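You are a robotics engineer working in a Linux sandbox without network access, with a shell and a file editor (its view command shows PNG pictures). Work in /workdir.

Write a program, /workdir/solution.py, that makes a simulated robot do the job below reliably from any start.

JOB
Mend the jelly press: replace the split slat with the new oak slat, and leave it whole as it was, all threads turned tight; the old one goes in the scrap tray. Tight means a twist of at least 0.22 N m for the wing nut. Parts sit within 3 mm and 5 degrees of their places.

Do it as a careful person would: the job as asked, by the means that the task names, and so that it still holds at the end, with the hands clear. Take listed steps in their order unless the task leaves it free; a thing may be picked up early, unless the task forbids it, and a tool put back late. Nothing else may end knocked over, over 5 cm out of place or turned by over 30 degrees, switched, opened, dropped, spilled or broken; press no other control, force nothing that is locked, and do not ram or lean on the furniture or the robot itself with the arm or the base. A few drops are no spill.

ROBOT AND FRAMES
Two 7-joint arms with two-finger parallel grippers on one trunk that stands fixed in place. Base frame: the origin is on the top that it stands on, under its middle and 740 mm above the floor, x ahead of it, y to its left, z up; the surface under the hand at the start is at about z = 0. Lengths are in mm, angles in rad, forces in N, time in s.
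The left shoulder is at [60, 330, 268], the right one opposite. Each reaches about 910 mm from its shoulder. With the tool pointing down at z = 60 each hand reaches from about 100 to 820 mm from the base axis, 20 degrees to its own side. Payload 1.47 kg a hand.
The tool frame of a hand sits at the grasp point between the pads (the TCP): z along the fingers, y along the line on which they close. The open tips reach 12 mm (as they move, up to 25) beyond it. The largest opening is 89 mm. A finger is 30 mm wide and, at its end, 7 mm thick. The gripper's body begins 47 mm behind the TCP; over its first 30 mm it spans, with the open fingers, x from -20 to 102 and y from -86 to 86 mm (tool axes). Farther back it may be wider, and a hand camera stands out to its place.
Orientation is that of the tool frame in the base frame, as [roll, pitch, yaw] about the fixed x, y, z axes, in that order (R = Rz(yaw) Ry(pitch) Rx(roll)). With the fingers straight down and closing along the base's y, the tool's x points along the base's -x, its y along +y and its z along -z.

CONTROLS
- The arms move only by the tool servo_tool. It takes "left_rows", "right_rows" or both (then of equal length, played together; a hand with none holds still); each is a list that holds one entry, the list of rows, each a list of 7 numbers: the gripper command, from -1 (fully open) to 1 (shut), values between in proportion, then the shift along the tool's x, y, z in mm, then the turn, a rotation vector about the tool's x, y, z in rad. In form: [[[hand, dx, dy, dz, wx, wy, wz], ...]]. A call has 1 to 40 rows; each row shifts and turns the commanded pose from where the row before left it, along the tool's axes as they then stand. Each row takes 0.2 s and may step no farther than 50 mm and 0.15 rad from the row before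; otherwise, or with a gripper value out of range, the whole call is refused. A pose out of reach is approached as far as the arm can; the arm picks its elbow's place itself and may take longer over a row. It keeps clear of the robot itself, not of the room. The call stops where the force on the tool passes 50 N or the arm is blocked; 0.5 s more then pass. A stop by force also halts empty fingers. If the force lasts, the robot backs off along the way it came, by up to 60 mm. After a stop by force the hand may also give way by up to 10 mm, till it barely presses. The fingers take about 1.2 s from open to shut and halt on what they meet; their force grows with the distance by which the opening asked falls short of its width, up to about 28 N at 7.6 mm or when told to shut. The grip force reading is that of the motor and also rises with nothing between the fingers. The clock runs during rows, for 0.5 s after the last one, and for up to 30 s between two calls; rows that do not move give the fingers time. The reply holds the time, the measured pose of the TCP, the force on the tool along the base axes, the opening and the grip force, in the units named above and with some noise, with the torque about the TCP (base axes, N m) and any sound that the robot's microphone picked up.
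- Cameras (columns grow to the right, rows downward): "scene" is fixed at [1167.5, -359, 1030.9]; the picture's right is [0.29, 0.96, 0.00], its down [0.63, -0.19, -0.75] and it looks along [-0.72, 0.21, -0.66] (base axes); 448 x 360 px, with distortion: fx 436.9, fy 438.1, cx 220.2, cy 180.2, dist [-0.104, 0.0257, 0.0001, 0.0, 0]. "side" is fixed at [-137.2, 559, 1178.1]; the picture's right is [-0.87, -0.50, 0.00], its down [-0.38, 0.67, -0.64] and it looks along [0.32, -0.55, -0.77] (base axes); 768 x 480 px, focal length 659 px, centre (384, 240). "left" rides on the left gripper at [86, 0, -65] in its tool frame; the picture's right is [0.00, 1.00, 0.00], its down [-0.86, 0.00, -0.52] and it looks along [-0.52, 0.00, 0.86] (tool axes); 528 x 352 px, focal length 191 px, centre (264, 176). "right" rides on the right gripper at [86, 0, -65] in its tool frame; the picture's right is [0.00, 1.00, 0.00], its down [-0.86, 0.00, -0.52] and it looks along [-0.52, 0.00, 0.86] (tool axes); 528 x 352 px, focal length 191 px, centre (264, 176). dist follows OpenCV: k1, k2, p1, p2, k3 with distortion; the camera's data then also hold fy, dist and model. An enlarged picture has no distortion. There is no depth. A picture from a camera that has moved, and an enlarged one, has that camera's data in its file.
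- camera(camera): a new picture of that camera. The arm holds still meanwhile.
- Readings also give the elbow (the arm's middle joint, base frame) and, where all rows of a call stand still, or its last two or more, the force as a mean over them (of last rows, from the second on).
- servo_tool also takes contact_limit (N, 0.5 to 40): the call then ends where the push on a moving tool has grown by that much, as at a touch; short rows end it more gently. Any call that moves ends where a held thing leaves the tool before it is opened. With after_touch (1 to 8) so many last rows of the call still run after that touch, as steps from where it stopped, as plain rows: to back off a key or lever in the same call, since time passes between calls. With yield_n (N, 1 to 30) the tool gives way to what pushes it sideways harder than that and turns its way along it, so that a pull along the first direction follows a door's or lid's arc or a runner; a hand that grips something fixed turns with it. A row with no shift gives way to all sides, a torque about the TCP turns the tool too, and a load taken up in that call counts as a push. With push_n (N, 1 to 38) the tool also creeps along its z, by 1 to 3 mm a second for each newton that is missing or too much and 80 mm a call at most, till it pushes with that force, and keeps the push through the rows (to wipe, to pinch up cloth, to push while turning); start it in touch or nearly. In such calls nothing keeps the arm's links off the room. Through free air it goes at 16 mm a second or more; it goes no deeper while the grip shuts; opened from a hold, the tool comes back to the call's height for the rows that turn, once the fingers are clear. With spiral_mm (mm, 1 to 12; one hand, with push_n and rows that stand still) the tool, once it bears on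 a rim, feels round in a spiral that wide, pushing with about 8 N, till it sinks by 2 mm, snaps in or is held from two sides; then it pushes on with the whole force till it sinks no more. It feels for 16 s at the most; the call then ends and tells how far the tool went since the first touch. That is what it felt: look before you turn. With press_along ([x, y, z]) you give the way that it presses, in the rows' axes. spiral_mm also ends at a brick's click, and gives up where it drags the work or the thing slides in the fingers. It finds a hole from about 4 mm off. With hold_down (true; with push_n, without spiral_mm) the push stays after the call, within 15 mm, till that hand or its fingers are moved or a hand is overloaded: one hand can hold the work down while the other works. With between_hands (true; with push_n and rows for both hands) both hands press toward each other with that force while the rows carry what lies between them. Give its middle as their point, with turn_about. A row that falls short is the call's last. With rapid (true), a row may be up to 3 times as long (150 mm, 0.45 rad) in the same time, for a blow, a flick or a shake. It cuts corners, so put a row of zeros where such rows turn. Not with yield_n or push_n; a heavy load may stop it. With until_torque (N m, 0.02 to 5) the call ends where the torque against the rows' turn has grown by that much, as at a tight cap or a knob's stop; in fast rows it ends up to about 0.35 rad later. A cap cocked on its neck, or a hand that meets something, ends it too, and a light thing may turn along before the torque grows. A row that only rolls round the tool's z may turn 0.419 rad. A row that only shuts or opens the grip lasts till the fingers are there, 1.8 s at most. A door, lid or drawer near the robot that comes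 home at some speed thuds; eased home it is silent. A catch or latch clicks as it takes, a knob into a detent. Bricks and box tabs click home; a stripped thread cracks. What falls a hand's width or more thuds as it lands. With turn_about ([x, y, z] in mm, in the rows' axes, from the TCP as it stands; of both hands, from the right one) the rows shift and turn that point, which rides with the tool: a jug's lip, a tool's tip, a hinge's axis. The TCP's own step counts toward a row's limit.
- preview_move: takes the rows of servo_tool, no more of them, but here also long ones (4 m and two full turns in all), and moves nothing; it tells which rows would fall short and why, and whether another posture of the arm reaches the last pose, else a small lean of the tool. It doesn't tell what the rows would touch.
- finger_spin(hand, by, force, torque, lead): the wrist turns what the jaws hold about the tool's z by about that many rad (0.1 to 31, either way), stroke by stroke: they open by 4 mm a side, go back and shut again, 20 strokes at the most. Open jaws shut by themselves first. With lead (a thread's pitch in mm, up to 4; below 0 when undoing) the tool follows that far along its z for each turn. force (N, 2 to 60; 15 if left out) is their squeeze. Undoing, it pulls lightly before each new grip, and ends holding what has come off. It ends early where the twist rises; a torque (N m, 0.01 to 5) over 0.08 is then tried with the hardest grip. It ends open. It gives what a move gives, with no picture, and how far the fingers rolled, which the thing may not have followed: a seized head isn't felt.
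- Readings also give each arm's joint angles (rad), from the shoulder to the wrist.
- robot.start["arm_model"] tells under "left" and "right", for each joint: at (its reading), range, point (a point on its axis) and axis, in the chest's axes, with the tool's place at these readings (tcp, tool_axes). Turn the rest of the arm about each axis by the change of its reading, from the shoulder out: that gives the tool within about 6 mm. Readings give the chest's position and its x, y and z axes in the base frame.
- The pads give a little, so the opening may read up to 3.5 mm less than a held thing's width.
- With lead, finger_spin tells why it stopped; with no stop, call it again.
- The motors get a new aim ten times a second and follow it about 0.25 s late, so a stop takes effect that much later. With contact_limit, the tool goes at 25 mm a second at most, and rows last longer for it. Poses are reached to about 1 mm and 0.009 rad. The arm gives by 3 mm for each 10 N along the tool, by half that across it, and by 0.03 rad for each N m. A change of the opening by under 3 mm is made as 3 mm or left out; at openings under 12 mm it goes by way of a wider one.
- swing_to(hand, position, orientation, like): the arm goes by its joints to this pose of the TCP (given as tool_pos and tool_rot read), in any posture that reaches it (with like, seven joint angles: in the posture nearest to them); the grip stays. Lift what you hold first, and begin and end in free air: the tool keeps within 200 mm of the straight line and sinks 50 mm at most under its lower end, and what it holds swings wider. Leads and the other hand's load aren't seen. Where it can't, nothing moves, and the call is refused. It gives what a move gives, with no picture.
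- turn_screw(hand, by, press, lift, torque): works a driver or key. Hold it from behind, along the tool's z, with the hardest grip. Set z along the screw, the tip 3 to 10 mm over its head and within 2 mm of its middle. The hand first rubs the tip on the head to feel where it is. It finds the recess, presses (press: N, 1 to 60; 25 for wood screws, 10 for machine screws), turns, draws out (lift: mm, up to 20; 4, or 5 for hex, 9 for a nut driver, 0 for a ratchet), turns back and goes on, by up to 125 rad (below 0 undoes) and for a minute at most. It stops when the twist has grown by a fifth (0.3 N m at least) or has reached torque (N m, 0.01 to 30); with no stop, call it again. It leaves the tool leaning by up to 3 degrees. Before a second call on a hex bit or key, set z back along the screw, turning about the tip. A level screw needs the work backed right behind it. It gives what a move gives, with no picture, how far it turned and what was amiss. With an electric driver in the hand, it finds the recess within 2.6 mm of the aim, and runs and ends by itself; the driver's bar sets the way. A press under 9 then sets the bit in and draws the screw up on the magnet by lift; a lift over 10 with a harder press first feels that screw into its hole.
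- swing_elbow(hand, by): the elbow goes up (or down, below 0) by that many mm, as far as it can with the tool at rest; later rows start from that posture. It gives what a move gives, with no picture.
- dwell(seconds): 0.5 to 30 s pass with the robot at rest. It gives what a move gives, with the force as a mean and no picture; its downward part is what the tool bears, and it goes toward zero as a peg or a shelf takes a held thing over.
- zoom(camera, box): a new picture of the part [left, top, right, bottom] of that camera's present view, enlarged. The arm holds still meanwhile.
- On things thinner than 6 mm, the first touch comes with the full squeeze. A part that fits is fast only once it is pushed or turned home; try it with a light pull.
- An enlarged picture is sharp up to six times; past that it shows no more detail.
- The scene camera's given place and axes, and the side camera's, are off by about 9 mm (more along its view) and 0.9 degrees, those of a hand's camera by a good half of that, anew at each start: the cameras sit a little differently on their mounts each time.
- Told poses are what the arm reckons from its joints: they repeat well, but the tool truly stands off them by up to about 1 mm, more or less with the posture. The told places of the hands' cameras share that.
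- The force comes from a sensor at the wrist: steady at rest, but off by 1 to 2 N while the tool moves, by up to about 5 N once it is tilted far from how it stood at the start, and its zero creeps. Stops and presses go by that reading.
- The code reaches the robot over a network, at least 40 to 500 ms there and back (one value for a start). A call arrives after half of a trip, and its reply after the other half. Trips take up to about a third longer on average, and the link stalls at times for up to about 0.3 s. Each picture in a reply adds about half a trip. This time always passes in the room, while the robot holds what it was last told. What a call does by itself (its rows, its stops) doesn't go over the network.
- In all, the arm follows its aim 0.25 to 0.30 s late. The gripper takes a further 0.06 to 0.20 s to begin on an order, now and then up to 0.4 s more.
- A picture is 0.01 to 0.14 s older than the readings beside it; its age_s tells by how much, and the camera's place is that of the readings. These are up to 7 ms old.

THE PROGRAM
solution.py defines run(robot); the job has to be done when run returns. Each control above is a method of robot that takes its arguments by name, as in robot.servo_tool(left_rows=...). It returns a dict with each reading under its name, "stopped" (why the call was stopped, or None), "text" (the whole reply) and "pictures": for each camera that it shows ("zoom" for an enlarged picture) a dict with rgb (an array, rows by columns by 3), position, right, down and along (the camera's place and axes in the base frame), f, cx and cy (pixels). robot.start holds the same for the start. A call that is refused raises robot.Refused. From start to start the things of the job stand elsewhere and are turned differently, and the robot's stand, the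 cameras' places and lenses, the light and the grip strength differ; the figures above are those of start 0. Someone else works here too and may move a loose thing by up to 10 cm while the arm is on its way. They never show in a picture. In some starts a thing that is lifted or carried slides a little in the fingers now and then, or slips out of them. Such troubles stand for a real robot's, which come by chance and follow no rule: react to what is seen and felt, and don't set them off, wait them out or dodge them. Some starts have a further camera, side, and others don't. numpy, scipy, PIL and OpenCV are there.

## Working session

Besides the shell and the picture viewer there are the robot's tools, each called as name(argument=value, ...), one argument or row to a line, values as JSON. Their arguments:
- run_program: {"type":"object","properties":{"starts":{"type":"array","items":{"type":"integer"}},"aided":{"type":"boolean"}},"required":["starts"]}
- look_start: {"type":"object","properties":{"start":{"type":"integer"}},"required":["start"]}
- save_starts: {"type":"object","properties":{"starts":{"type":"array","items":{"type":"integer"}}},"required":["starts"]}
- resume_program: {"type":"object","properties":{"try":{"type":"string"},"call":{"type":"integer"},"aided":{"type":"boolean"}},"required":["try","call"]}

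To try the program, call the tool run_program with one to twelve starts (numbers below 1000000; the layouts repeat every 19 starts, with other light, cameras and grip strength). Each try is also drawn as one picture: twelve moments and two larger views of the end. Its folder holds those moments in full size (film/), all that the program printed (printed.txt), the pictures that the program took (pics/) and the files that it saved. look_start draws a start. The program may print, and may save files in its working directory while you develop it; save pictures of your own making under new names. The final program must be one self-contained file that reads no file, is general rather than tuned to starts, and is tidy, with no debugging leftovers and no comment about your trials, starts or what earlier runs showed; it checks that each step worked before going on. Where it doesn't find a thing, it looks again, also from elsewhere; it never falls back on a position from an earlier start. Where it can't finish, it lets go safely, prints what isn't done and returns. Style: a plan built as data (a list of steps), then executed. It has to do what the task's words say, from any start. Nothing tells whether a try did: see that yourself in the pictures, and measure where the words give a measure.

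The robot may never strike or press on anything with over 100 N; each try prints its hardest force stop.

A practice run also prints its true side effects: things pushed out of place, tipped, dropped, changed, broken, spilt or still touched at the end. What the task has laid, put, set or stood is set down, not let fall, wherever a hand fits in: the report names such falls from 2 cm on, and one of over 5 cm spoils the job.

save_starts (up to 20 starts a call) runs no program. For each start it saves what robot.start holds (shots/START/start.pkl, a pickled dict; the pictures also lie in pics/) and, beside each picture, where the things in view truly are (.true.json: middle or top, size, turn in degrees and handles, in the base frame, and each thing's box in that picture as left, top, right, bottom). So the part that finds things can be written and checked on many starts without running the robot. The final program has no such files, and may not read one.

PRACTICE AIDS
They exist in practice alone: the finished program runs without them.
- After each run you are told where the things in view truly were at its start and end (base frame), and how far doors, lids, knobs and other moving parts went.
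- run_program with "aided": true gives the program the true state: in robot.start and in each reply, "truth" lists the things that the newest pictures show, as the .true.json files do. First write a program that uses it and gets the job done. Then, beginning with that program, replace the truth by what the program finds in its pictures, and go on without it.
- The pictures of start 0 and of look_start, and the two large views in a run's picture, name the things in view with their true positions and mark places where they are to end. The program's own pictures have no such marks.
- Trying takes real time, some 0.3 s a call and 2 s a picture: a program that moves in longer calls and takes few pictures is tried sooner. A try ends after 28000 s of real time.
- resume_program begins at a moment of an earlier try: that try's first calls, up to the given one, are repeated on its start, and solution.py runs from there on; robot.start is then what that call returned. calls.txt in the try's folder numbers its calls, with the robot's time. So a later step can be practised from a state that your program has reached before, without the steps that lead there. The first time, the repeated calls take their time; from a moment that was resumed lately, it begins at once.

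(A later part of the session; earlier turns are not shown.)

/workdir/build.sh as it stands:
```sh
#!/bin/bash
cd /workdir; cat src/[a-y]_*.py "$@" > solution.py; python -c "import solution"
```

View /tmp/trays.png

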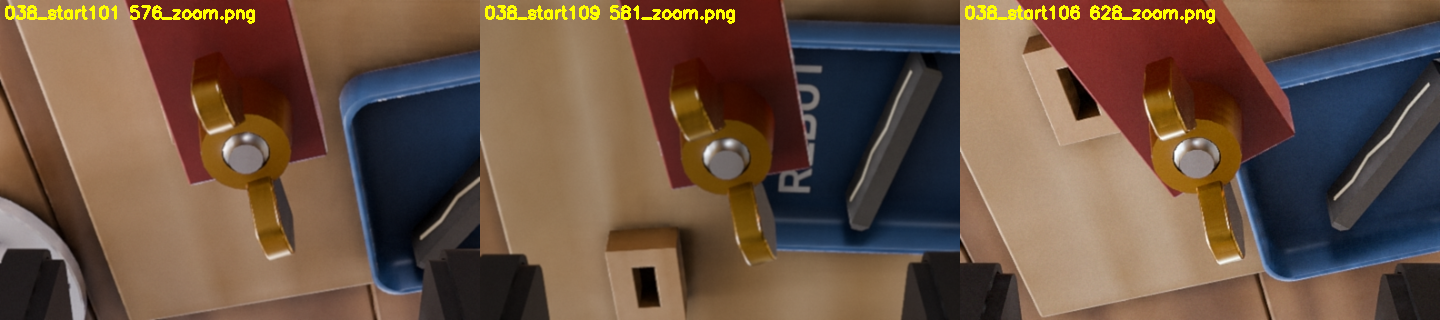

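run_program(
  starts=[110,111,112,113,114,115,116,117,118,1119,2120,3121],
)

```text
start 110: the program ran to its end; ended at 1065 s after 641 calls; force stops 0; side effects: none; picture: runs/039_start110/film.png
truly, at the start (base frame, mm): jelly press base middle [318.0, 62.0, 109.0], turned -143.0 degrees; oak slat middle [244.0, -305.0, 52.0], turned -91.0 degrees; oak slat middle [274.0, 76.0, 68.0], turned -107.0 degrees; oak slat middle [274.0, 47.0, 68.0], turned -71.0 degrees; oak slat middle [291.0, 24.0, 68.0], turned -35.0 degrees; oak slat middle [319.0, 16.0, 68.0], turned 1.0 degrees; oak slat middle [345.0, 25.0, 68.0], turned 37.0 degrees; oak slat middle [362.0, 49.0, 68.0], turned 73.0 degrees; oak slat middle [361.0, 77.0, 68.0], turned 109.0 degrees; oak slat middle [317.0, 108.0, 68.0], turned -179.0 degrees; cage hoop middle [318.0, 62.0, 104.0], turned -143.0 degrees; filling collar middle [318.0, 62.0, 123.0], turned -143.0 degrees; press yoke middle [318.0, 62.0, 183.0], turned -143.0 degrees; wing nut middle [387.0, 114.0, 202.0], turned -143.0 degrees; wing nut middle [248.0, 10.0, 202.0], turned -143.0 degrees; split slat middle [290.0, 99.0, 68.0], turned -143.0 degrees
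truly, at the end (base frame, mm): jelly press base middle [316.0, 60.0, 109.0], turned -143.0 degrees; oak slat middle [288.0, 97.0, 68.0], turned 37.0 degrees; oak slat middle [272.0, 73.0, 68.0], turned -107.0 degrees; oak slat middle [272.0, 45.0, 68.0], turned -71.0 degrees; oak slat middle [289.0, 22.0, 68.0], turned -35.0 degrees; oak slat middle [316.0, 14.0, 68.0], turned 1.0 degrees; oak slat middle [343.0, 23.0, 68.0], turned 37.0 degrees; oak slat middle [360.0, 47.0, 68.0], turned 73.0 degrees; oak slat middle [359.0, 75.0, 68.0], turned 109.0 degrees; oak slat middle [315.0, 106.0, 68.0], turned -179.0 degrees; cage hoop middle [316.0, 60.0, 104.0], turned -144.0 degrees; filling collar middle [315.0, 59.0, 123.0], turned -160.0 degrees; press yoke middle [316.0, 60.0, 183.0], turned -143.0 degrees; wing nut middle [385.0, 112.0, 202.0], turned -69.0 degrees; wing nut middle [246.0, 8.0, 202.0], turned -61.0 degrees; split slat middle [352.0, -296.0, 27.0], turned -101.0 degrees

start 111: the program ran to its end; ended at 1015 s after 644 calls; force stops 0; side effects: none; picture: runs/039_start111/film.png
truly, at the start (base frame, mm): jelly press base middle [391.0, -127.0, 109.0], turned -101.0 degrees; oak slat middle [328.0, -351.0, 52.0], turned -90.0 degrees; oak slat middle [350.0, -146.0, 68.0], turned -65.0 degrees; oak slat middle [369.0, -167.0, 68.0], turned -29.0 degrees; oak slat middle [397.0, -172.0, 68.0], turned 7.0 degrees; oak slat middle [423.0, -161.0, 68.0], turned 43.0 degrees; oak slat middle [436.0, -136.0, 68.0], turned 79.0 degrees; oak slat middle [433.0, -107.0, 68.0], turned 115.0 degrees; oak slat middle [414.0, -87.0, 68.0], turned 151.0 degrees; oak slat middle [386.0, -81.0, 68.0], turned -173.0 degrees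; oak slat middle [360.0, -93.0, 68.0], turned -137.0 degrees; cage hoop middle [391.0, -127.0, 104.0], turned -101.0 degrees; filling collar middle [391.0, -127.0, 123.0], turned -101.0 degrees; press yoke middle [391.0, -127.0, 183.0], turned -101.0 degrees; wing nut middle [408.0, -41.0, 202.0], turned -101.0 degrees; wing nut middle [374.0, -212.0, 202.0], turned -101.0 degrees
truly, at the end (base frame, mm): jelly press base middle [393.0, -128.0, 109.0], turned -101.0 degrees; oak slat middle [347.0, -119.0, 68.0], turned 79.0 degrees; oak slat middle [351.0, -147.0, 68.0], turned -65.0 degrees; oak slat middle [398.0, -173.0, 68.0], turned 7.0 degrees; oak slat middle [424.0, -161.0, 68.0], turned 43.0 degrees; oak slat middle [438.0, -137.0, 68.0], turned 79.0 degrees; oak slat middle [434.0, -109.0, 68.0], turned 115.0 degrees; oak slat middle [415.0, -88.0, 68.0], turned 151.0 degrees; oak slat middle [387.0, -82.0, 68.0], turned -173.0 degrees; oak slat middle [361.0, -94.0, 68.0], turned -137.0 degrees; cage hoop middle [392.0, -127.0, 104.0], turned -102.0 degrees; filling collar middle [393.0, -128.0, 123.0], turned -100.0 degrees; press yoke middle [393.0, -128.0, 183.0], turned -101.0 degrees; wing nut middle [410.0, -42.0, 202.0], turned -87.0 degrees; wing nut middle [375.0, -213.0, 202.0], turned -100.0 degrees; split slat middle [434.0, -331.0, 27.0], turned 167.0 degrees

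start 112: the program ran to its end; ended at 1129 s after 670 calls; force stops 0; side effects: none; picture: runs/039_start112/film.png
truly, at the start (base frame, mm): jelly press base middle [299.0, 126.0, 109.0], turned -114.0 degrees; oak slat middle [203.0, -156.0, 52.0], turned -93.0 degrees; oak slat middle [254.0, 116.0, 68.0], turned -78.0 degrees; oak slat middle [269.0, 92.0, 68.0], turned -42.0 degrees; oak slat middle [295.0, 80.0, 68.0], turned -6.0 degrees; oak slat middle [304.0, 172.0, 68.0], turned 174.0 degrees; oak slat middle [276.0, 166.0, 68.0], turned -150.0 degrees; cage hoop middle [299.0, 126.0, 104.0], turned -114.0 degrees; filling collar middle [299.0, 126.0, 123.0], turned -114.0 degrees; press yoke middle [299.0, 126.0, 183.0], turned -114.0 degrees; wing nut middle [334.0, 206.0, 202.0], turned -114.0 degrees; wing nut middle [264.0, 46.0, 202.0], turned -114.0 degrees; split slat middle [257.0, 145.0, 68.0], turned -114.0 degrees; scrap tray inside top [312.0, -224.0, 16.0], turned -93.0 degrees; press board middle [274.0, 40.0, 14.0], turned -93.0 degrees
truly, at the end (base frame, mm): jelly press base middle [298.0, 126.0, 109.0], turned -114.0 degrees; oak slat middle [256.0, 144.0, 68.0], turned 66.0 degrees; oak slat middle [253.0, 116.0, 68.0], turned -78.0 degrees; oak slat middle [268.0, 92.0, 68.0], turned -42.0 degrees; oak slat middle [303.0, 172.0, 68.0], turned 174.0 degrees; oak slat middle [275.0, 166.0, 68.0], turned -150.0 degrees; cage hoop middle [299.0, 126.0, 104.0], turned -114.0 degrees; filling collar middle [299.0, 126.0, 123.0], turned -111.0 degrees; press yoke middle [298.0, 127.0, 183.0], turned -114.0 degrees; wing nut middle [333.0, 205.0, 202.0], turned 122.0 degrees; wing nut middle [263.0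, 46.0, 202.0], turned 120.0 degrees; split slat middle [312.0, -228.0, 27.0], turned -158.0 degrees; scrap tray inside top [312.0, -224.0, 16.0], turned -93.0 degrees; press board middle [274.0, 40.0, 14.0], turned -93.0 degrees

start 113: the program ran to its end; ended at 1274 s after 679 calls; force stops 0; side effects: none; picture: runs/039_start113/film.png
truly, at the start (base frame, mm): jelly press base middle [350.0, 89.0, 109.0], turned -111.0 degrees; oak slat middle [296.0, -70.0, 52.0], turned -87.0 degrees; oak slat middle [306.0, 77.0, 68.0], turned -75.0 degrees; oak slat middle [375.0, 50.0, 68.0], turned 33.0 degrees; oak slat middle [393.0, 72.0, 68.0], turned 69.0 degrees; oak slat middle [395.0, 101.0, 68.0], turned 105.0 degrees; oak slat middle [379.0, 125.0, 68.0], turned 141.0 degrees; oak slat middle [353.0, 135.0, 68.0], turned 177.0 degrees; oak slat middle [325.0, 128.0, 68.0], turned -147.0 degrees; cage hoop middle [350.0, 89.0, 104.0], turned -111.0 degrees; filling collar middle [350.0, 89.0, 123.0], turned -111.0 degrees; press yoke middle [350.0, 89.0, 183.0], turned -111.0 degrees; wing nut middle [382.0, 170.0, 202.0], turned -111.0 degrees; wing nut middle [318.0, 8.0, 202.0], turned -111.0 degrees; split slat middle [307.0, 106.0, 68.0], turned -111.0 degrees; scrap tray inside top [410.0, -127.0, 16.0], turned -87.0 degrees
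truly, at the end (base frame, mm): jelly press base middle [349.0, 87.0, 109.0], turned -112.0 degrees; oak slat middle [306.0, 104.0, 68.0], turned -111.0 degrees; oak slat middle [304.0, 75.0, 68.0], turned -75.0 degrees; oak slat middle [373.0, 48.0, 68.0], turned 32.0 degrees; oak slat middle [391.0, 70.0, 68.0], turned 68.0 degrees; oak slat middle [393.0, 99.0, 68.0], turned 105.0 degrees; oak slat middle [378.0, 122.0, 68.0], turned 140.0 degrees; oak slat middle [351.0, 133.0, 68.0], turned 176.0 degrees; oak slat middle [324.0, 126.0, 68.0], turned -148.0 degrees; cage hoop middle [349.0, 87.0, 104.0], turned -97.0 degrees; filling collar middle [349.0, 86.0, 123.0], turned -117.0 degrees; press yoke middle [349.0, 87.0, 183.0], turned -112.0 degrees; wing nut middle [380.0, 168.0, 202.0], turned 68.0 degrees; wing nut middle [317.0, 6.0, 202.0], turned -113.0 degrees; split slat middle [411.0, -125.0, 27.0], turned 90.0 degrees; scrap tray inside top [410.0, -127.0, 16.0], turned -87.0 degrees
hoop: it slipped out of the fingers

start 114: the program ran to its end; ended at 1297 s after 675 calls; force stops 0; side effects: none; picture: runs/039_start114/film.png
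truly, at the start (base frame, mm): jelly press base middle [295.0, 53.0, 109.0], turned -115.0 degrees; oak slat middle [253.0, -267.0, 52.0], turned -89.0 degrees; oak slat middle [249.0, 44.0, 68.0], turned -79.0 degrees; oak slat middle [263.0, 19.0, 68.0], turned -43.0 degrees; oak slat middle [289.0, 7.0, 68.0], turned -7.0 degrees; oak slat middle [317.0, 12.0, 68.0], turned 29.0 degrees; oak slat middle [336.0, 33.0, 68.0], turned 65.0 degrees; oak slat middle [340.0, 61.0, 68.0], turned 101.0 degrees; oak slat middle [326.0, 86.0, 68.0], turned 137.0 degrees; oak slat middle [301.0, 98.0, 68.0], turned 173.0 degrees; oak slat middle [273.0, 93.0, 68.0], turned -151.0 degrees; cage hoop middle [295.0, 53.0, 104.0], turned -115.0 degrees; filling collar middle [295.0, 53.0, 123.0], turned -115.0 degrees; press yoke middle [295.0, 53.0, 183.0], turned -115.0 degrees; wing nut middle [332.0, 131.0, 202.0], turned -115.0 degrees; wing nut middle [257.0, -26.0, 202.0], turned -115.0 degrees
truly, at the end (base frame, mm): jelly press base middle [294.0, 51.0, 109.0], turned -116.0 degrees; oak slat middle [253.0, 71.0, 68.0], turned -115.0 degrees; oak slat middle [249.0, 43.0, 68.0], turned -80.0 degrees; oak slat middle [262.0, 18.0, 68.0], turned -44.0 degrees; oak slat middle [288.0, 6.0, 68.0], turned -8.0 degrees; oak slat middle [316.0, 11.0, 68.0], turned 28.0 degrees; oak slat middle [335.0, 31.0, 68.0], turned 64.0 degrees; oak slat middle [339.0, 59.0, 68.0], turned 100.0 degrees; oak slat middle [326.0, 84.0, 68.0], turned 136.0 degrees; oak slat middle [300.0, 97.0, 68.0], turned 172.0 degrees; oak slat middle [272.0, 92.0, 68.0], turned -152.0 degrees; cage hoop middle [294.0, 52.0, 104.0], turned -115.0 degrees; filling collar middle [294.0, 51.0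, 123.0], turned -115.0 degrees; press yoke middle [295.0, 52.0, 183.0], turned -116.0 degrees; wing nut middle [332.0, 130.0, 202.0], turned 117.0 degrees; wing nut middle [256.0, -27.0, 202.0], turned -63.0 degrees
split slat: the split slat was not seen in the tray

start 115: the program ran to its end; ended at 1018 s after 634 calls; force stops 0; side effects: none; picture: runs/039_start115/film.png
truly, at the start (base frame, mm): jelly press base middle [375.0, -82.0, 109.0], turned -113.0 degrees; oak slat middle [311.0, -332.0, 52.0], turned -89.0 degrees; oak slat middle [331.0, -92.0, 68.0], turned -77.0 degrees; oak slat middle [345.0, -117.0, 68.0], turned -41.0 degrees; oak slat middle [371.0, -128.0, 68.0], turned -5.0 degrees; oak slat middle [399.0, -122.0, 68.0], turned 31.0 degrees; oak slat middle [418.0, -100.0, 68.0], turned 67.0 degrees; oak slat middle [420.0, -72.0, 68.0], turned 103.0 degrees; oak slat middle [352.0, -43.0, 68.0], turned -149.0 degrees; cage hoop middle [375.0, -82.0, 104.0], turned -113.0 degrees; filling collar middle [375.0, -82.0, 123.0], turned -113.0 degrees; press yoke middle [375.0, -82.0, 183.0], turned -113.0 degrees; wing nut middle [410.0, -2.0, 202.0], turned -113.0 degrees; wing nut middle [341.0, -162.0, 202.0], turned -113.0 degrees; split slat middle [333.0, -64.0, 68.0], turned -113.0 degrees; scrap tray inside top [433.0, -316.0, 16.0], turned -62.0 degrees
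truly, at the end (base frame, mm): jelly press base middle [376.0, -82.0, 109.0], turned -113.0 degrees; oak slat middle [334.0, -64.0, 68.0], turned 67.0 degrees; oak slat middle [331.0, -92.0, 68.0], turned -77.0 degrees; oak slat middle [371.0, -128.0, 68.0], turned -5.0 degrees; oak slat middle [399.0, -122.0, 68.0], turned 31.0 degrees; oak slat middle [418.0, -100.0, 68.0], turned 67.0 degrees; oak slat middle [420.0, -72.0, 68.0], turned 103.0 degrees; oak slat middle [352.0, -42.0, 68.0], turned -149.0 degrees; cage hoop middle [376.0, -81.0, 104.0], turned -113.0 degrees; filling collar middle [376.0, -82.0, 123.0], turned -113.0 degrees; press yoke middle [377.0, -82.0, 183.0], turned -113.0 degrees; wing nut middle [410.0, -2.0, 202.0], turned 96.0 degrees; wing nut middle [341.0, -162.0, 202.0], turned 89.0 degrees; split slat middle [436.0, -313.0, 27.0], turned -153.0 degrees; scrap tray inside top [433.0, -316.0, 16.0], turned -62.0 degrees; press board middle [367.0, -131.0, 14.0], turned -89.0 degrees

start 116: the program ran to its end; ended at 590 s after 375 calls; force stops 0; side effects: none; picture: runs/039_start116/film.png
truly, at the start (base frame, mm): jelly press base middle [289.0, -9.0, 109.0], turned -111.0 degrees; oak slat middle [196.0, -220.0, 52.0], turned -94.0 degrees; oak slat middle [245.0, -21.0, 68.0], turned -75.0 degrees; oak slat middle [286.0, -55.0, 68.0], turned -3.0 degrees; oak slat middle [314.0, -48.0, 68.0], turned 33.0 degrees; oak slat middle [332.0, -26.0, 68.0], turned 69.0 degrees; oak slat middle [334.0, 3.0, 68.0], turned 105.0 degrees; oak slat middle [318.0, 26.0, 68.0], turned 141.0 degrees; oak slat middle [292.0, 37.0, 68.0], turned 177.0 degrees; oak slat middle [264.0, 30.0, 68.0], turned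 -147.0 degrees; cage hoop middle [289.0, -9.0, 104.0], turned -111.0 degrees; filling collar middle [289.0, -9.0, 123.0], turned -111.0 degrees; press yoke middle [289.0, -9.0, 183.0], turned -111.0 degrees; wing nut middle [321.0, 72.0, 202.0], turned -111.0 degrees; wing nut middle [257.0, -90.0, 202.0], turned -111.0 degrees; split slat middle [246.0, 8.0, 68.0], turned -111.0 degrees
truly, at the end (base frame, mm): jelly press base middle [289.0, -9.0, 109.0], turned -111.0 degrees; oak slat middle [246.0, 8.0, 68.0], turned 69.0 degrees; oak slat middle [245.0, -21.0, 68.0], turned -75.0 degrees; oak slat middle [260.0, -45.0, 68.0], turned -39.0 degrees; oak slat middle [287.0, -55.0, 68.0], turned -3.0 degrees; oak slat middle [314.0, -48.0, 68.0], turned 33.0 degrees; oak slat middle [332.0, -26.0, 68.0], turned 69.0 degrees; oak slat middle [334.0, 2.0, 68.0], turned 105.0 degrees; oak slat middle [318.0, 26.0, 68.0], turned 141.0 degrees; oak slat middle [292.0, 37.0, 68.0], turned 177.0 degrees; oak slat middle [264.0, 29.0, 68.0], turned -147.0 degrees; cage hoop middle [289.0, -9.0, 105.0], turned -111.0 degrees; filling collar middle [335.0, 223.0, 30.0], turned -22.0 degrees; press yoke middle [206.0, 112.0, 70.0], turned -112.0 degrees; wing nut middle [377.0, 147.0, 23.0], turned 65.0 degrees; wing nut middle [259.0, 168.0, 23.0], turned 62.0 degrees
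collar: something stood in the way
collar: the arm was held up on its way
collar: the arm was held up on its way
collar: the arm was held up on its way
collar: the arm was held up on its way
collar: the arm was held up on its way
collar: the arm was held up on its way
collar: the arm was held up on its way
Stopped: the collar could not be brought. Not done: put the collar back; put the yoke back; screw the second wing nut on tight; screw the first wing nut on tight; look the press over

start 117: the program ran to its end; ended at 821 s after 451 calls; force stops 0; side effects: none; picture: runs/039_start117/film.png
truly, at the start (base frame, mm): jelly press base middle [278.0, 91.0, 109.0], turned -72.0 degrees; oak slat middle [207.0, -158.0, 52.0], turned -90.0 degrees; oak slat middle [250.0, 54.0, 68.0], turned -36.0 degrees; oak slat middle [277.0, 45.0, 68.0], turned 0.0 degrees; oak slat middle [305.0, 54.0, 68.0], turned 36.0 degrees; oak slat middle [321.0, 77.0, 68.0], turned 72.0 degrees; oak slat middle [322.0, 105.0, 68.0], turned 108.0 degrees; oak slat middle [305.0, 128.0, 68.0], turned 144.0 degrees; oak slat middle [278.0, 137.0, 68.0], turned 180.0 degrees; oak slat middle [251.0, 129.0, 68.0], turned -144.0 degrees; oak slat middle [234.0, 106.0, 68.0], turned -108.0 degrees; cage hoop middle [278.0, 91.0, 104.0], turned -72.0 degrees; filling collar middle [278.0, 91.0, 123.0], turned -72.0 degrees; press yoke middle [278.0, 91.0, 183.0], turned -72.0 degrees; wing nut middle [252.0, 174.0, 202.0], turned -72.0 degrees; wing nut middle [304.0, 8.0, 202.0], turned -72.0 degrees
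truly, at the end (base frame, mm): jelly press base middle [277.0, 91.0, 109.0], turned -72.0 degrees; oak slat middle [207.0, -158.0, 52.0], turned -90.0 degrees; oak slat middle [250.0, 54.0, 68.0], turned -36.0 degrees; oak slat middle [277.0, 45.0, 68.0], turned -1.0 degrees; oak slat middle [304.0, 53.0, 68.0], turned 35.0 degrees; oak slat middle [321.0, 76.0, 68.0], turned 72.0 degrees; oak slat middle [321.0, 105.0, 68.0], turned 108.0 degrees; oak slat middle [305.0, 128.0, 68.0], turned 144.0 degrees; oak slat middle [277.0, 137.0, 68.0], turned 179.0 degrees; oak slat middle [250.0, 128.0, 68.0], turned -145.0 degrees; oak slat middle [234.0, 105.0, 68.0], turned -109.0 degrees; cage hoop middle [260.0, -65.0, 29.0], turned -121.0 degrees; filling collar middle [323.0, 247.0, 30.0], turned -102.0 degrees; press yoke middle [354.0, -413.0, 58.0], turned -116.0 degrees; wing nut middle [323.0, -108.0, 23.0], turned 91.0 degrees; wing nut middle [216.0, -39.0, 23.0], turned -58.0 degrees
yoke: something stood in the way
yoke: it slipped out of the fingers
hoop: there is no room for the hoop
hoop: there is no room for the hoop
hoop: there is no room for the hoop
hoop: there is no room for the hoop
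hoop: there is no room for the hoop
hoop: there is no room for the hoop
hoop: there is no room for the hoop
hoop: there is no room for the hoop
Stopped: the hoop could not be brought. Not done: take off the hoop; find the split slat; lay the split slat in the scrap tray; put in the new slat; put the hoop back; put the collar back; put the yoke back; screw the second wing nut on tight; screw the first wing nut on tight; look the press over

start 118: the program ran to its end; ended at 1015 s after 655 calls; force stops 0; side effects: none; picture: runs/039_start118/film.png
truly, at the start (base frame, mm): jelly press base middle [354.0, 58.0, 109.0], turned -129.0 degrees; oak slat middle [268.0, -259.0, 52.0], turned -95.0 degrees; oak slat middle [308.0, 61.0, 68.0], turned -93.0 degrees; oak slat middle [315.0, 33.0, 68.0], turned -57.0 degrees; oak slat middle [337.0, 15.0, 68.0], turned -21.0 degrees; oak slat middle [366.0, 13.0, 68.0], turned 15.0 degrees; oak slat middle [390.0, 29.0, 68.0], turned 51.0 degrees; oak slat middle [400.0, 55.0, 68.0], turned 87.0 degrees; oak slat middle [393.0, 83.0, 68.0], turned 123.0 degrees; cage hoop middle [354.0, 58.0, 104.0], turned -129.0 degrees; filling collar middle [354.0, 58.0, 123.0], turned -129.0 degrees; press yoke middle [354.0, 58.0, 183.0], turned -129.0 degrees; wing nut middle [409.0, 125.0, 202.0], turned -129.0 degrees; wing nut middle [299.0, -9.0, 202.0], turned -129.0 degrees; scrap tray inside top [374.0, -330.0, 16.0], turned -95.0 degrees
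truly, at the end (base frame, mm): jelly press base middle [355.0, 59.0, 109.0], turned -130.0 degrees; oak slat middle [320.0, 89.0, 68.0], turned -130.0 degrees; oak slat middle [309.0, 62.0, 68.0], turned -94.0 degrees; oak slat middle [316.0, 35.0, 68.0], turned -58.0 degrees; oak slat middle [367.0, 15.0, 68.0], turned 14.0 degrees; oak slat middle [391.0, 30.0, 68.0], turned 50.0 degrees; oak slat middle [401.0, 56.0, 68.0], turned 86.0 degrees; oak slat middle [394.0, 84.0, 68.0], turned 122.0 degrees; cage hoop middle [356.0, 60.0, 104.0], turned -129.0 degrees; filling collar middle [356.0, 59.0, 123.0], turned -127.0 degrees; press yoke middle [355.0, 59.0, 183.0], turned -130.0 degrees; wing nut middle [410.0, 126.0, 202.0], turned -67.0 degrees; wing nut middle [300.0, -8.0, 202.0], turned -69.0 degrees; split slat middle [369.0, -332.0, 27.0], turned -84.0 degrees; scrap tray inside top [374.0, -330.0, 16.0], turned -95.0 degrees; press board middle [345.0, -64.0, 14.0], turned -95.0 degrees

start 1119: the program ran to its end; ended at 1454 s after 700 calls; force stops 0; side effects: none; picture: runs/039_start1119/film.png
truly, at the start (base frame, mm): jelly press base middle [299.0, 126.0, 109.0], turned -114.0 degrees; oak slat middle [203.0, -156.0, 52.0], turned -93.0 degrees; oak slat middle [254.0, 116.0, 68.0], turned -78.0 degrees; oak slat middle [295.0, 80.0, 68.0], turned -6.0 degrees; oak slat middle [323.0, 86.0, 68.0], turned 30.0 degrees; oak slat middle [341.0, 108.0, 68.0], turned 66.0 degrees; oak slat middle [344.0, 136.0, 68.0], turned 102.0 degrees; oak slat middle [330.0, 160.0, 68.0], turned 138.0 degrees; oak slat middle [304.0, 172.0, 68.0], turned 174.0 degrees; oak slat middle [276.0, 166.0, 68.0], turned -150.0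 degrees; cage hoop middle [299.0, 126.0, 104.0], turned -114.0 degrees; filling collar middle [299.0, 126.0, 123.0], turned -114.0 degrees; press yoke middle [299.0, 126.0, 183.0], turned -114.0 degrees; wing nut middle [334.0, 206.0, 202.0], turned -114.0 degrees; wing nut middle [264.0, 46.0, 202.0], turned -114.0 degrees; split slat middle [257.0, 145.0, 68.0], turned -114.0 degrees
truly, at the end (base frame, mm): jelly press base middle [300.0, 127.0, 109.0], turned -114.0 degrees; oak slat middle [258.0, 145.0, 68.0], turned 67.0 degrees; oak slat middle [255.0, 117.0, 68.0], turned -78.0 degrees; oak slat middle [295.0, 81.0, 68.0], turned -5.0 degrees; oak slat middle [323.0, 87.0, 68.0], turned 30.0 degrees; oak slat middle [342.0, 108.0, 68.0], turned 66.0 degrees; oak slat middle [345.0, 137.0, 68.0], turned 102.0 degrees; oak slat middle [330.0, 161.0, 68.0], turned 138.0 degrees; oak slat middle [304.0, 173.0, 68.0], turned 174.0 degrees; oak slat middle [277.0, 166.0, 68.0], turned -150.0 degrees; cage hoop middle [301.0, 127.0, 104.0], turned -110.0 degrees; filling collar middle [301.0, 127.0, 123.0], turned -110.0 degrees; press yoke middle [300.0, 128.0, 183.0], turned -114.0 degrees; wing nut middle [335.0, 206.0, 202.0], turned 122.0 degrees; wing nut middle [265.0, 47.0, 202.0], turned 118.0 degrees; split slat middle [314.0, -222.0, 27.0], turned -154.0 degrees
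first wing nut: the first wing nut was not where it had been

start 2120: the program ran to its end; ended at 1030 s after 643 calls; force stops 0; side effects: none; picture: runs/039_start2120/film.png
truly, at the start (base frame, mm): jelly press base middle [349.0, -18.0, 109.0], turned -72.0 degrees; oak slat middle [310.0, -172.0, 52.0], turned -90.0 degrees; oak slat middle [321.0, -55.0, 68.0], turned -36.0 degrees; oak slat middle [348.0, -64.0, 68.0], turned 0.0 degrees; oak slat middle [375.0, -56.0, 68.0], turned 36.0 degrees; oak slat middle [392.0, -33.0, 68.0], turned 72.0 degrees; oak slat middle [392.0, -4.0, 68.0], turned 108.0 degrees; oak slat middle [376.0, 19.0, 68.0], turned 144.0 degrees; oak slat middle [349.0, 28.0, 68.0], turned 180.0 degrees; oak slat middle [322.0, 19.0, 68.0], turned -144.0 degrees; oak slat middle [305.0, -4.0, 68.0], turned -108.0 degrees; cage hoop middle [349.0, -18.0, 104.0], turned -72.0 degrees; filling collar middle [349.0, -18.0, 123.0], turned -72.0 degrees; press yoke middle [349.0, -18.0, 183.0], turned -72.0 degrees; wing nut middle [322.0, 65.0, 202.0], turned -72.0 degrees; wing nut middle [375.0, -101.0, 202.0], turned -72.0 degrees
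truly, at the end (base frame, mm): jelly press base middle [350.0, -17.0, 109.0], turned -73.0 degrees; oak slat middle [306.0, -30.0, 68.0], turned 108.0 degrees; oak slat middle [323.0, -54.0, 68.0], turned -37.0 degrees; oak slat middle [377.0, -54.0, 68.0], turned 35.0 degrees; oak slat middle [394.0, -32.0, 68.0], turned 71.0 degrees; oak slat middle [394.0, -3.0, 68.0], turned 107.0 degrees; oak slat middle [378.0, 20.0, 68.0], turned 143.0 degrees; oak slat middle [351.0, 29.0, 68.0], turned 179.0 degrees; oak slat middle [324.0, 21.0, 68.0], turned -144.0 degrees; oak slat middle [307.0, -2.0, 68.0], turned -109.0 degrees; cage hoop middle [351.0, -16.0, 104.0], turned -73.0 degrees; filling collar middle [350.0, -17.0, 123.0], turned -74.0 degrees; press yoke middle [351.0, -17.0, 183.0], turned -72.0 degrees; wing nut middle [324.0, 66.0, 202.0], turned 111.0 degrees; wing nut middle [376.0, -100.0, 202.0], turned 94.0 degrees; split slat middle [426.0, -229.0, 27.0], turned 36.0 degrees

start 3121: the program ran to its end; ended at 999 s after 667 calls; force stops 0; side effects: none; picture: runs/039_start3121/film.png
truly, at the start (base frame, mm): jelly press base middle [336.0, 100.0, 109.0], turned -90.0 degrees; oak slat middle [312.0, -170.0, 52.0], turned -86.0 degrees; oak slat middle [299.0, 72.0, 68.0], turned -54.0 degrees; oak slat middle [322.0, 56.0, 68.0], turned -18.0 degrees; oak slat middle [350.0, 56.0, 68.0], turned 18.0 degrees; oak slat middle [373.0, 73.0, 68.0], turned 54.0 degrees; oak slat middle [382.0, 100.0, 68.0], turned 90.0 degrees; oak slat middle [373.0, 127.0, 68.0], turned 126.0 degrees; oak slat middle [350.0, 143.0, 68.0], turned 162.0 degrees; oak slat middle [321.0, 143.0, 68.0], turned -162.0 degrees;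 oak slat middle [298.0, 126.0, 68.0], turned -126.0 degrees; cage hoop middle [336.0, 100.0, 104.0], turned -90.0 degrees; filling collar middle [336.0, 100.0, 123.0], turned -90.0 degrees; press yoke middle [336.0, 100.0, 183.0], turned -90.0 degrees; wing nut middle [335.0, 187.0, 202.0], turned -90.0 degrees; wing nut middle [336.0, 13.0, 202.0], turned -90.0 degrees
truly, at the end (base frame, mm): jelly press base middle [334.0, 99.0, 109.0], turned -90.0 degrees; oak slat middle [288.0, 99.0, 68.0], turned -90.0 degrees; oak slat middle [297.0, 72.0, 68.0], turned -54.0 degrees; oak slat middle [348.0, 55.0, 68.0], turned 18.0 degrees; oak slat middle [371.0, 72.0, 68.0], turned 54.0 degrees; oak slat middle [380.0, 99.0, 68.0], turned 90.0 degrees; oak slat middle [371.0, 126.0, 68.0], turned 126.0 degrees; oak slat middle [348.0, 143.0, 68.0], turned 162.0 degrees; oak slat middle [319.0, 143.0, 68.0], turned -162.0 degrees; oak slat middle [296.0, 126.0, 68.0], turned -126.0 degrees; cage hoop middle [334.0, 99.0, 104.0], turned -91.0 degrees; filling collar middle [335.0, 99.0, 123.0], turned -89.0 degrees; press yoke middle [335.0, 99.0, 183.0], turned -90.0 degrees; wing nut middle [333.0, 186.0, 202.0], turned 118.0 degrees; wing nut middle [334.0, 12.0, 202.0], turned 110.0 degrees; split slat middle [416.0, -153.0, 27.0], turned -16.0 degrees
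```

View /workdir/runs/039_start116/film.png

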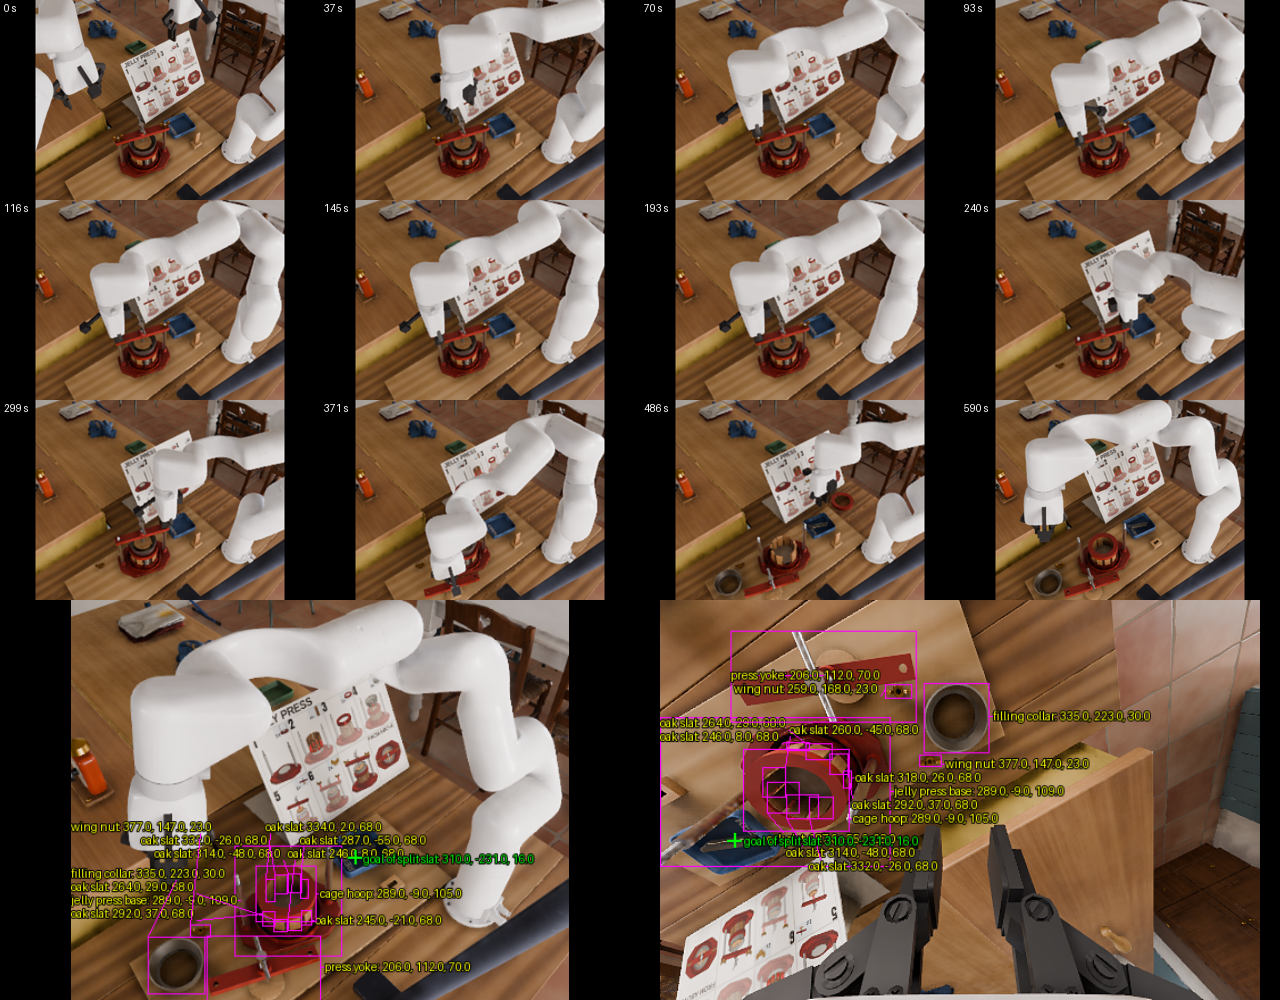

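View /workdir/runs/039_start117/film.png

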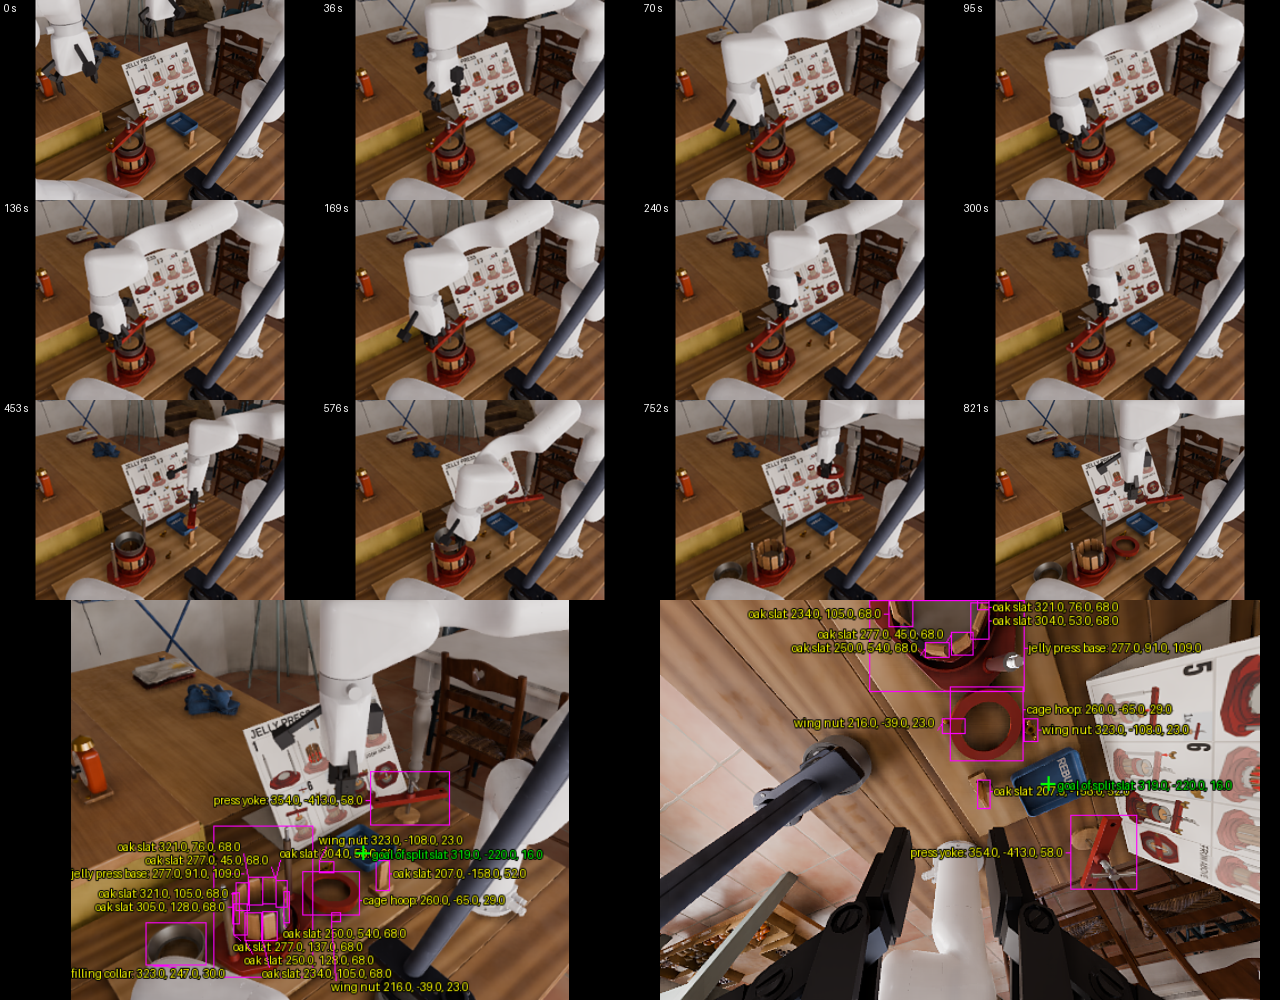

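```bash
cd /workdir; tail -45 runs/039_start116/calls.txt | tr '\n' ';'; echo; cat resume.sh; cat dev/show.sh; cat dev/lib.py; cat dev/t5.py
```

```text
331 533.0 s servo_tool;332 537.6 s servo_tool;333 539.0 s servo_tool;334 539.1 s zoom;335 540.0 s servo_tool;336 540.8 s servo_tool;337 541.6 s servo_tool;338 542.4 s servo_tool;339 544.2 s servo_tool;340 545.6 s servo_tool;341 547.6 s servo_tool;342 547.7 s preview_move;343 552.4 s servo_tool;344 553.8 s servo_tool;345 553.8 s zoom;346 554.1 s zoom;347 555.1 s servo_tool;348 556.7 s servo_tool;349 557.5 s servo_tool;350 561.5 s servo_tool;351 562.6 s servo_tool;352 563.8 s servo_tool;353 565.1 s servo_tool;354 566.3 s servo_tool;355 567.1 s servo_tool;356 567.2 s zoom;357 567.4 s preview_move;358 568.6 s servo_tool;359 572.4 s servo_tool;360 573.8 s servo_tool;361 576.0 s servo_tool;362 577.9 s servo_tool;363 578.7 s servo_tool;364 579.7 s servo_tool;365 580.5 s servo_tool;366 581.5 s servo_tool;367 582.4 s servo_tool;368 583.4 s servo_tool;369 584.2 s servo_tool;370 585.2 s servo_tool;371 586.0 s servo_tool;372 587.1 s servo_tool;373 587.9 s servo_tool;374 588.9 s servo_tool;375 589.7 s servo_tool;
#!/bin/bash
# usage: resume.sh RUN STEP
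cd /workdir; f=$(ls runs/$1/state_$(printf %02d $2)_call*.pkl); echo $f
python -c "
import base64;print('_RESUME=%r'%base64.b64encode(open('$f','rb').read()).decode())" > /tmp/zz_resume.py
./build.sh dev/z_debug.py /tmp/zz_resume.py
#!/bin/bash
awk -v a=$2 -v b=$3 '$1>=a && $1<=b' runs/$1/log.txt | grep -v "preview every" | sed 's/stopped in row/STOP/; s/(right hand): the//; s/force on the tool changed.*//; s/second wing nut/nut2/g; s/first wing nut/nut1/g; s/contact_limit/cl/; s/  */ /g' | cut -c1-${4:-170}; echo
import glob,json,pickle,os,time,numpy as np,cv2
np.set_printoptions(precision=2,suppress=True,linewidth=200)
for _f in sorted(glob.glob('/workdir/src/[a-y]_*.py')): exec(compile(open(_f).read(),_f,'exec'))
def load(run,n,mount=np.eye(4),blockers=()):
    f=glob.glob(f'/workdir/runs/{run}*/pics/{n:03d}_*.png')[0]
    d=json.load(open(f[:-4]+'.json')); d['rgb']=cv2.imread(f)[...,::-1]
    p=Picture(d,mount,blockers); p.name=f'{run}/{n}'; return p
def draw(p,things,others=(),k=2,crop=None):
    im=cv2.resize(np.clip(p.rgb,0,255).astype(np.uint8),None,fx=k,fy=k,interpolation=cv2.INTER_CUBIC)
    for i,(s,T) in enumerate(things):
        idx=p.outline(s,T,[*things[:i],*things[i+1:],*others])
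        if not len(idx): continue
        pts,px,nr=p.trace(s,T,idx); w=p.edges_near(px,nr,max(.4*p.scale_at(pts.mean(0)),1))[1]
        for q,ww in zip(px,w): cv2.circle(im,tuple(np.round(((q+.5)*k-.5)*16).astype(int)),18,(0,255,0) if ww else (0,200,255),-1,cv2.LINE_AA,4)
    cv2.putText(im,getattr(p,'name',''),(3,15),0,.5,(255,255,0),1)
    return im
def sheet(ims,nx,out='pics/a.png'):
    ims=list(ims)
    while len(ims)%nx: ims.append(ims[0]*0)
    cv2.imwrite('/workdir/'+out,np.vstack([np.hstack(ims[i:i+nx]) for i in range(0,len(ims),nx)])[...,::-1])
def pp(T): return '%s yaw %.2f tilt %.2f'%(T[:3,3],np.degrees(yaw_of(T)),np.degrees(tilt_of(T)))

def toolof(p): return p.told@inverse(CAM_NOM)
CAM_NOM=shift(86,0,-65); CAM_NOM[:3,:3]=np.c_[[0,1,0],[-.8542,0,-.52],[-.52,0,.8542]]
def loadall(run,w=89):
    ns=sorted({int(f.split('/')[-1][:3]) for f in glob.glob(f'/workdir/runs/{run}/pics/*.png')}-{0})
    P=[load(run,n) for n in ns]
    for p in P: p.blockers=[(hand_shape(w),toolof(p))]
    return P

class _U(pickle.Unpickler):
    def persistent_load(s,p): return None if p=='robot' else globals()[p[2:] if p[:2]=='C:' else p]
def state(run,step):
    f=glob.glob(f'/workdir/runs/{run}/state_{step:02d}_*.pkl')[0]
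    i,n,d,_=_U(open(f,'rb')).load(); job=Job.__new__(Job); job.__dict__.update(d); return job

def pic_of_call(run,call):
    L=[l.split() for l in open(f'/workdir/runs/{run}/calls.txt')]
    later=sum(1 for l in L if l[-1] in('zoom','camera') and int(l[0])>call)
    ns=sorted({int(f.split('/')[-1].split('_')[0]) for f in glob.glob(f'/workdir/runs/{run}/pics/*.png')})
    return ns[-1-later]
exec(open('/workdir/dev/lib.py').read())
import sys
class R:
    Refused=Exception
    def preview_move(s,**k): return {"text":"ok"}
def layout(s):
    f=f'/workdir/dev/lay_{s}.pkl'
    st=pickle.load(open(f'/workdir/shots/{s}/start.pkl','rb')); r=R(); r.start=st; job=Job(r); sc=job.scene
    if not os.path.exists(f):
        T={}
        for g in glob.glob(f'shots/{s}/**/*.true.json',recursive=True):
            d=json.load(open(g)); d=d if isinstance(d,list) else d.get('things',d)
            for t in d:
                if 'centre' in t and (t['name']!='oak slat' or t['centre'][2]<60): T[t['name']]=t
        P=[Picture(st['pictures'][c],np.eye(4)) for c in ('scene','side','right') if c in st['pictures']]
        ways=[standing(320,-30,0,-np.pi/2)@w for w in turns(BOARD.shape,12,np.pi/2)]
        b=best_fit(P[:1],BOARD.shape,scan(P[:1],BOARD.shape,ways,grid((150,220),12),12),ON_LEVEL,12); sc.board.put(b.pose)
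        tr=max((job.search(sc.tray,[p],job.board_places(),8) for p in P),key=lambda f:f.share)
        pose=lambda t:standing(*t['centre'][:2],12,deg(t['yaw']))
        pickle.dump((b.pose,tr.pose,pose(T['jelly press base']),pose(T['oak slat'])),open(f,'wb')); print('fit',s,b.share,tr.share,pp(b.pose),pp(tr.pose))
    b,tr,base,sl=pickle.load(open(f,'rb')); sc.board.put(b); sc.tray.put(tr); sc.base.put(base); sc.new_slat.put(sl); sc.holder.put(sl)
    return job
if __name__=='__main__':
  ims=[]
  for s in range(19):
    job=layout(s); sc=job.scene; t0=time.time(); out=[]
    for th in [*sc.nuts,sc.yoke,sc.collar,sc.hoop]:
        job.choose_grip(th); job.hand.aim=th.pose@th.grip.pose
        try: p=next(job.parking_places(th)); out.append((round(span(p,th.pose)),round(job.hand.distance(p@th.grip.pose)))); th.put(p)
        except StopIteration: out.append(None)
    H=Relief(sc,sc.apart_from(),0).heights[100:400,100:650]; n=[len(job.tray_poses())]
    for t in [sc.new_slat,sc.hoop,sc.collar,sc.yoke,*sc.nuts[::-1]]:
        n.append('ASKEW' if job.grips_for(t)[0].then else '.')
        if t in sc.seats: t.put(sc.seat_of(t),sc.base)
    print(s,max(o[0] for o in out),*n,'%.1fs'%(time.time()-t0),end=' | ')
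    im=np.dstack([np.clip(H*2+40*(H>0),0,255)]*3).astype(np.uint8); c=((job.room_to_keep(sc.yoke)[:1300,:2]-Relief.CORNER)/2-100).astype(int).clip(0,[299,549]); im[c[:,0],c[:,1],0]=255
    im=im[::-1,::-1].copy(); cv2.putText(im,str(s),(5,290),0,.8,(255,255,0),2); ims.append(cv2.resize(im,None,fx=.6,fy=.6,interpolation=cv2.INTER_AREA))
  sheet(ims,4)
```

```bash
cd /workdir; ./build.sh dev/z_debug.py
```

```text
(no output)
```

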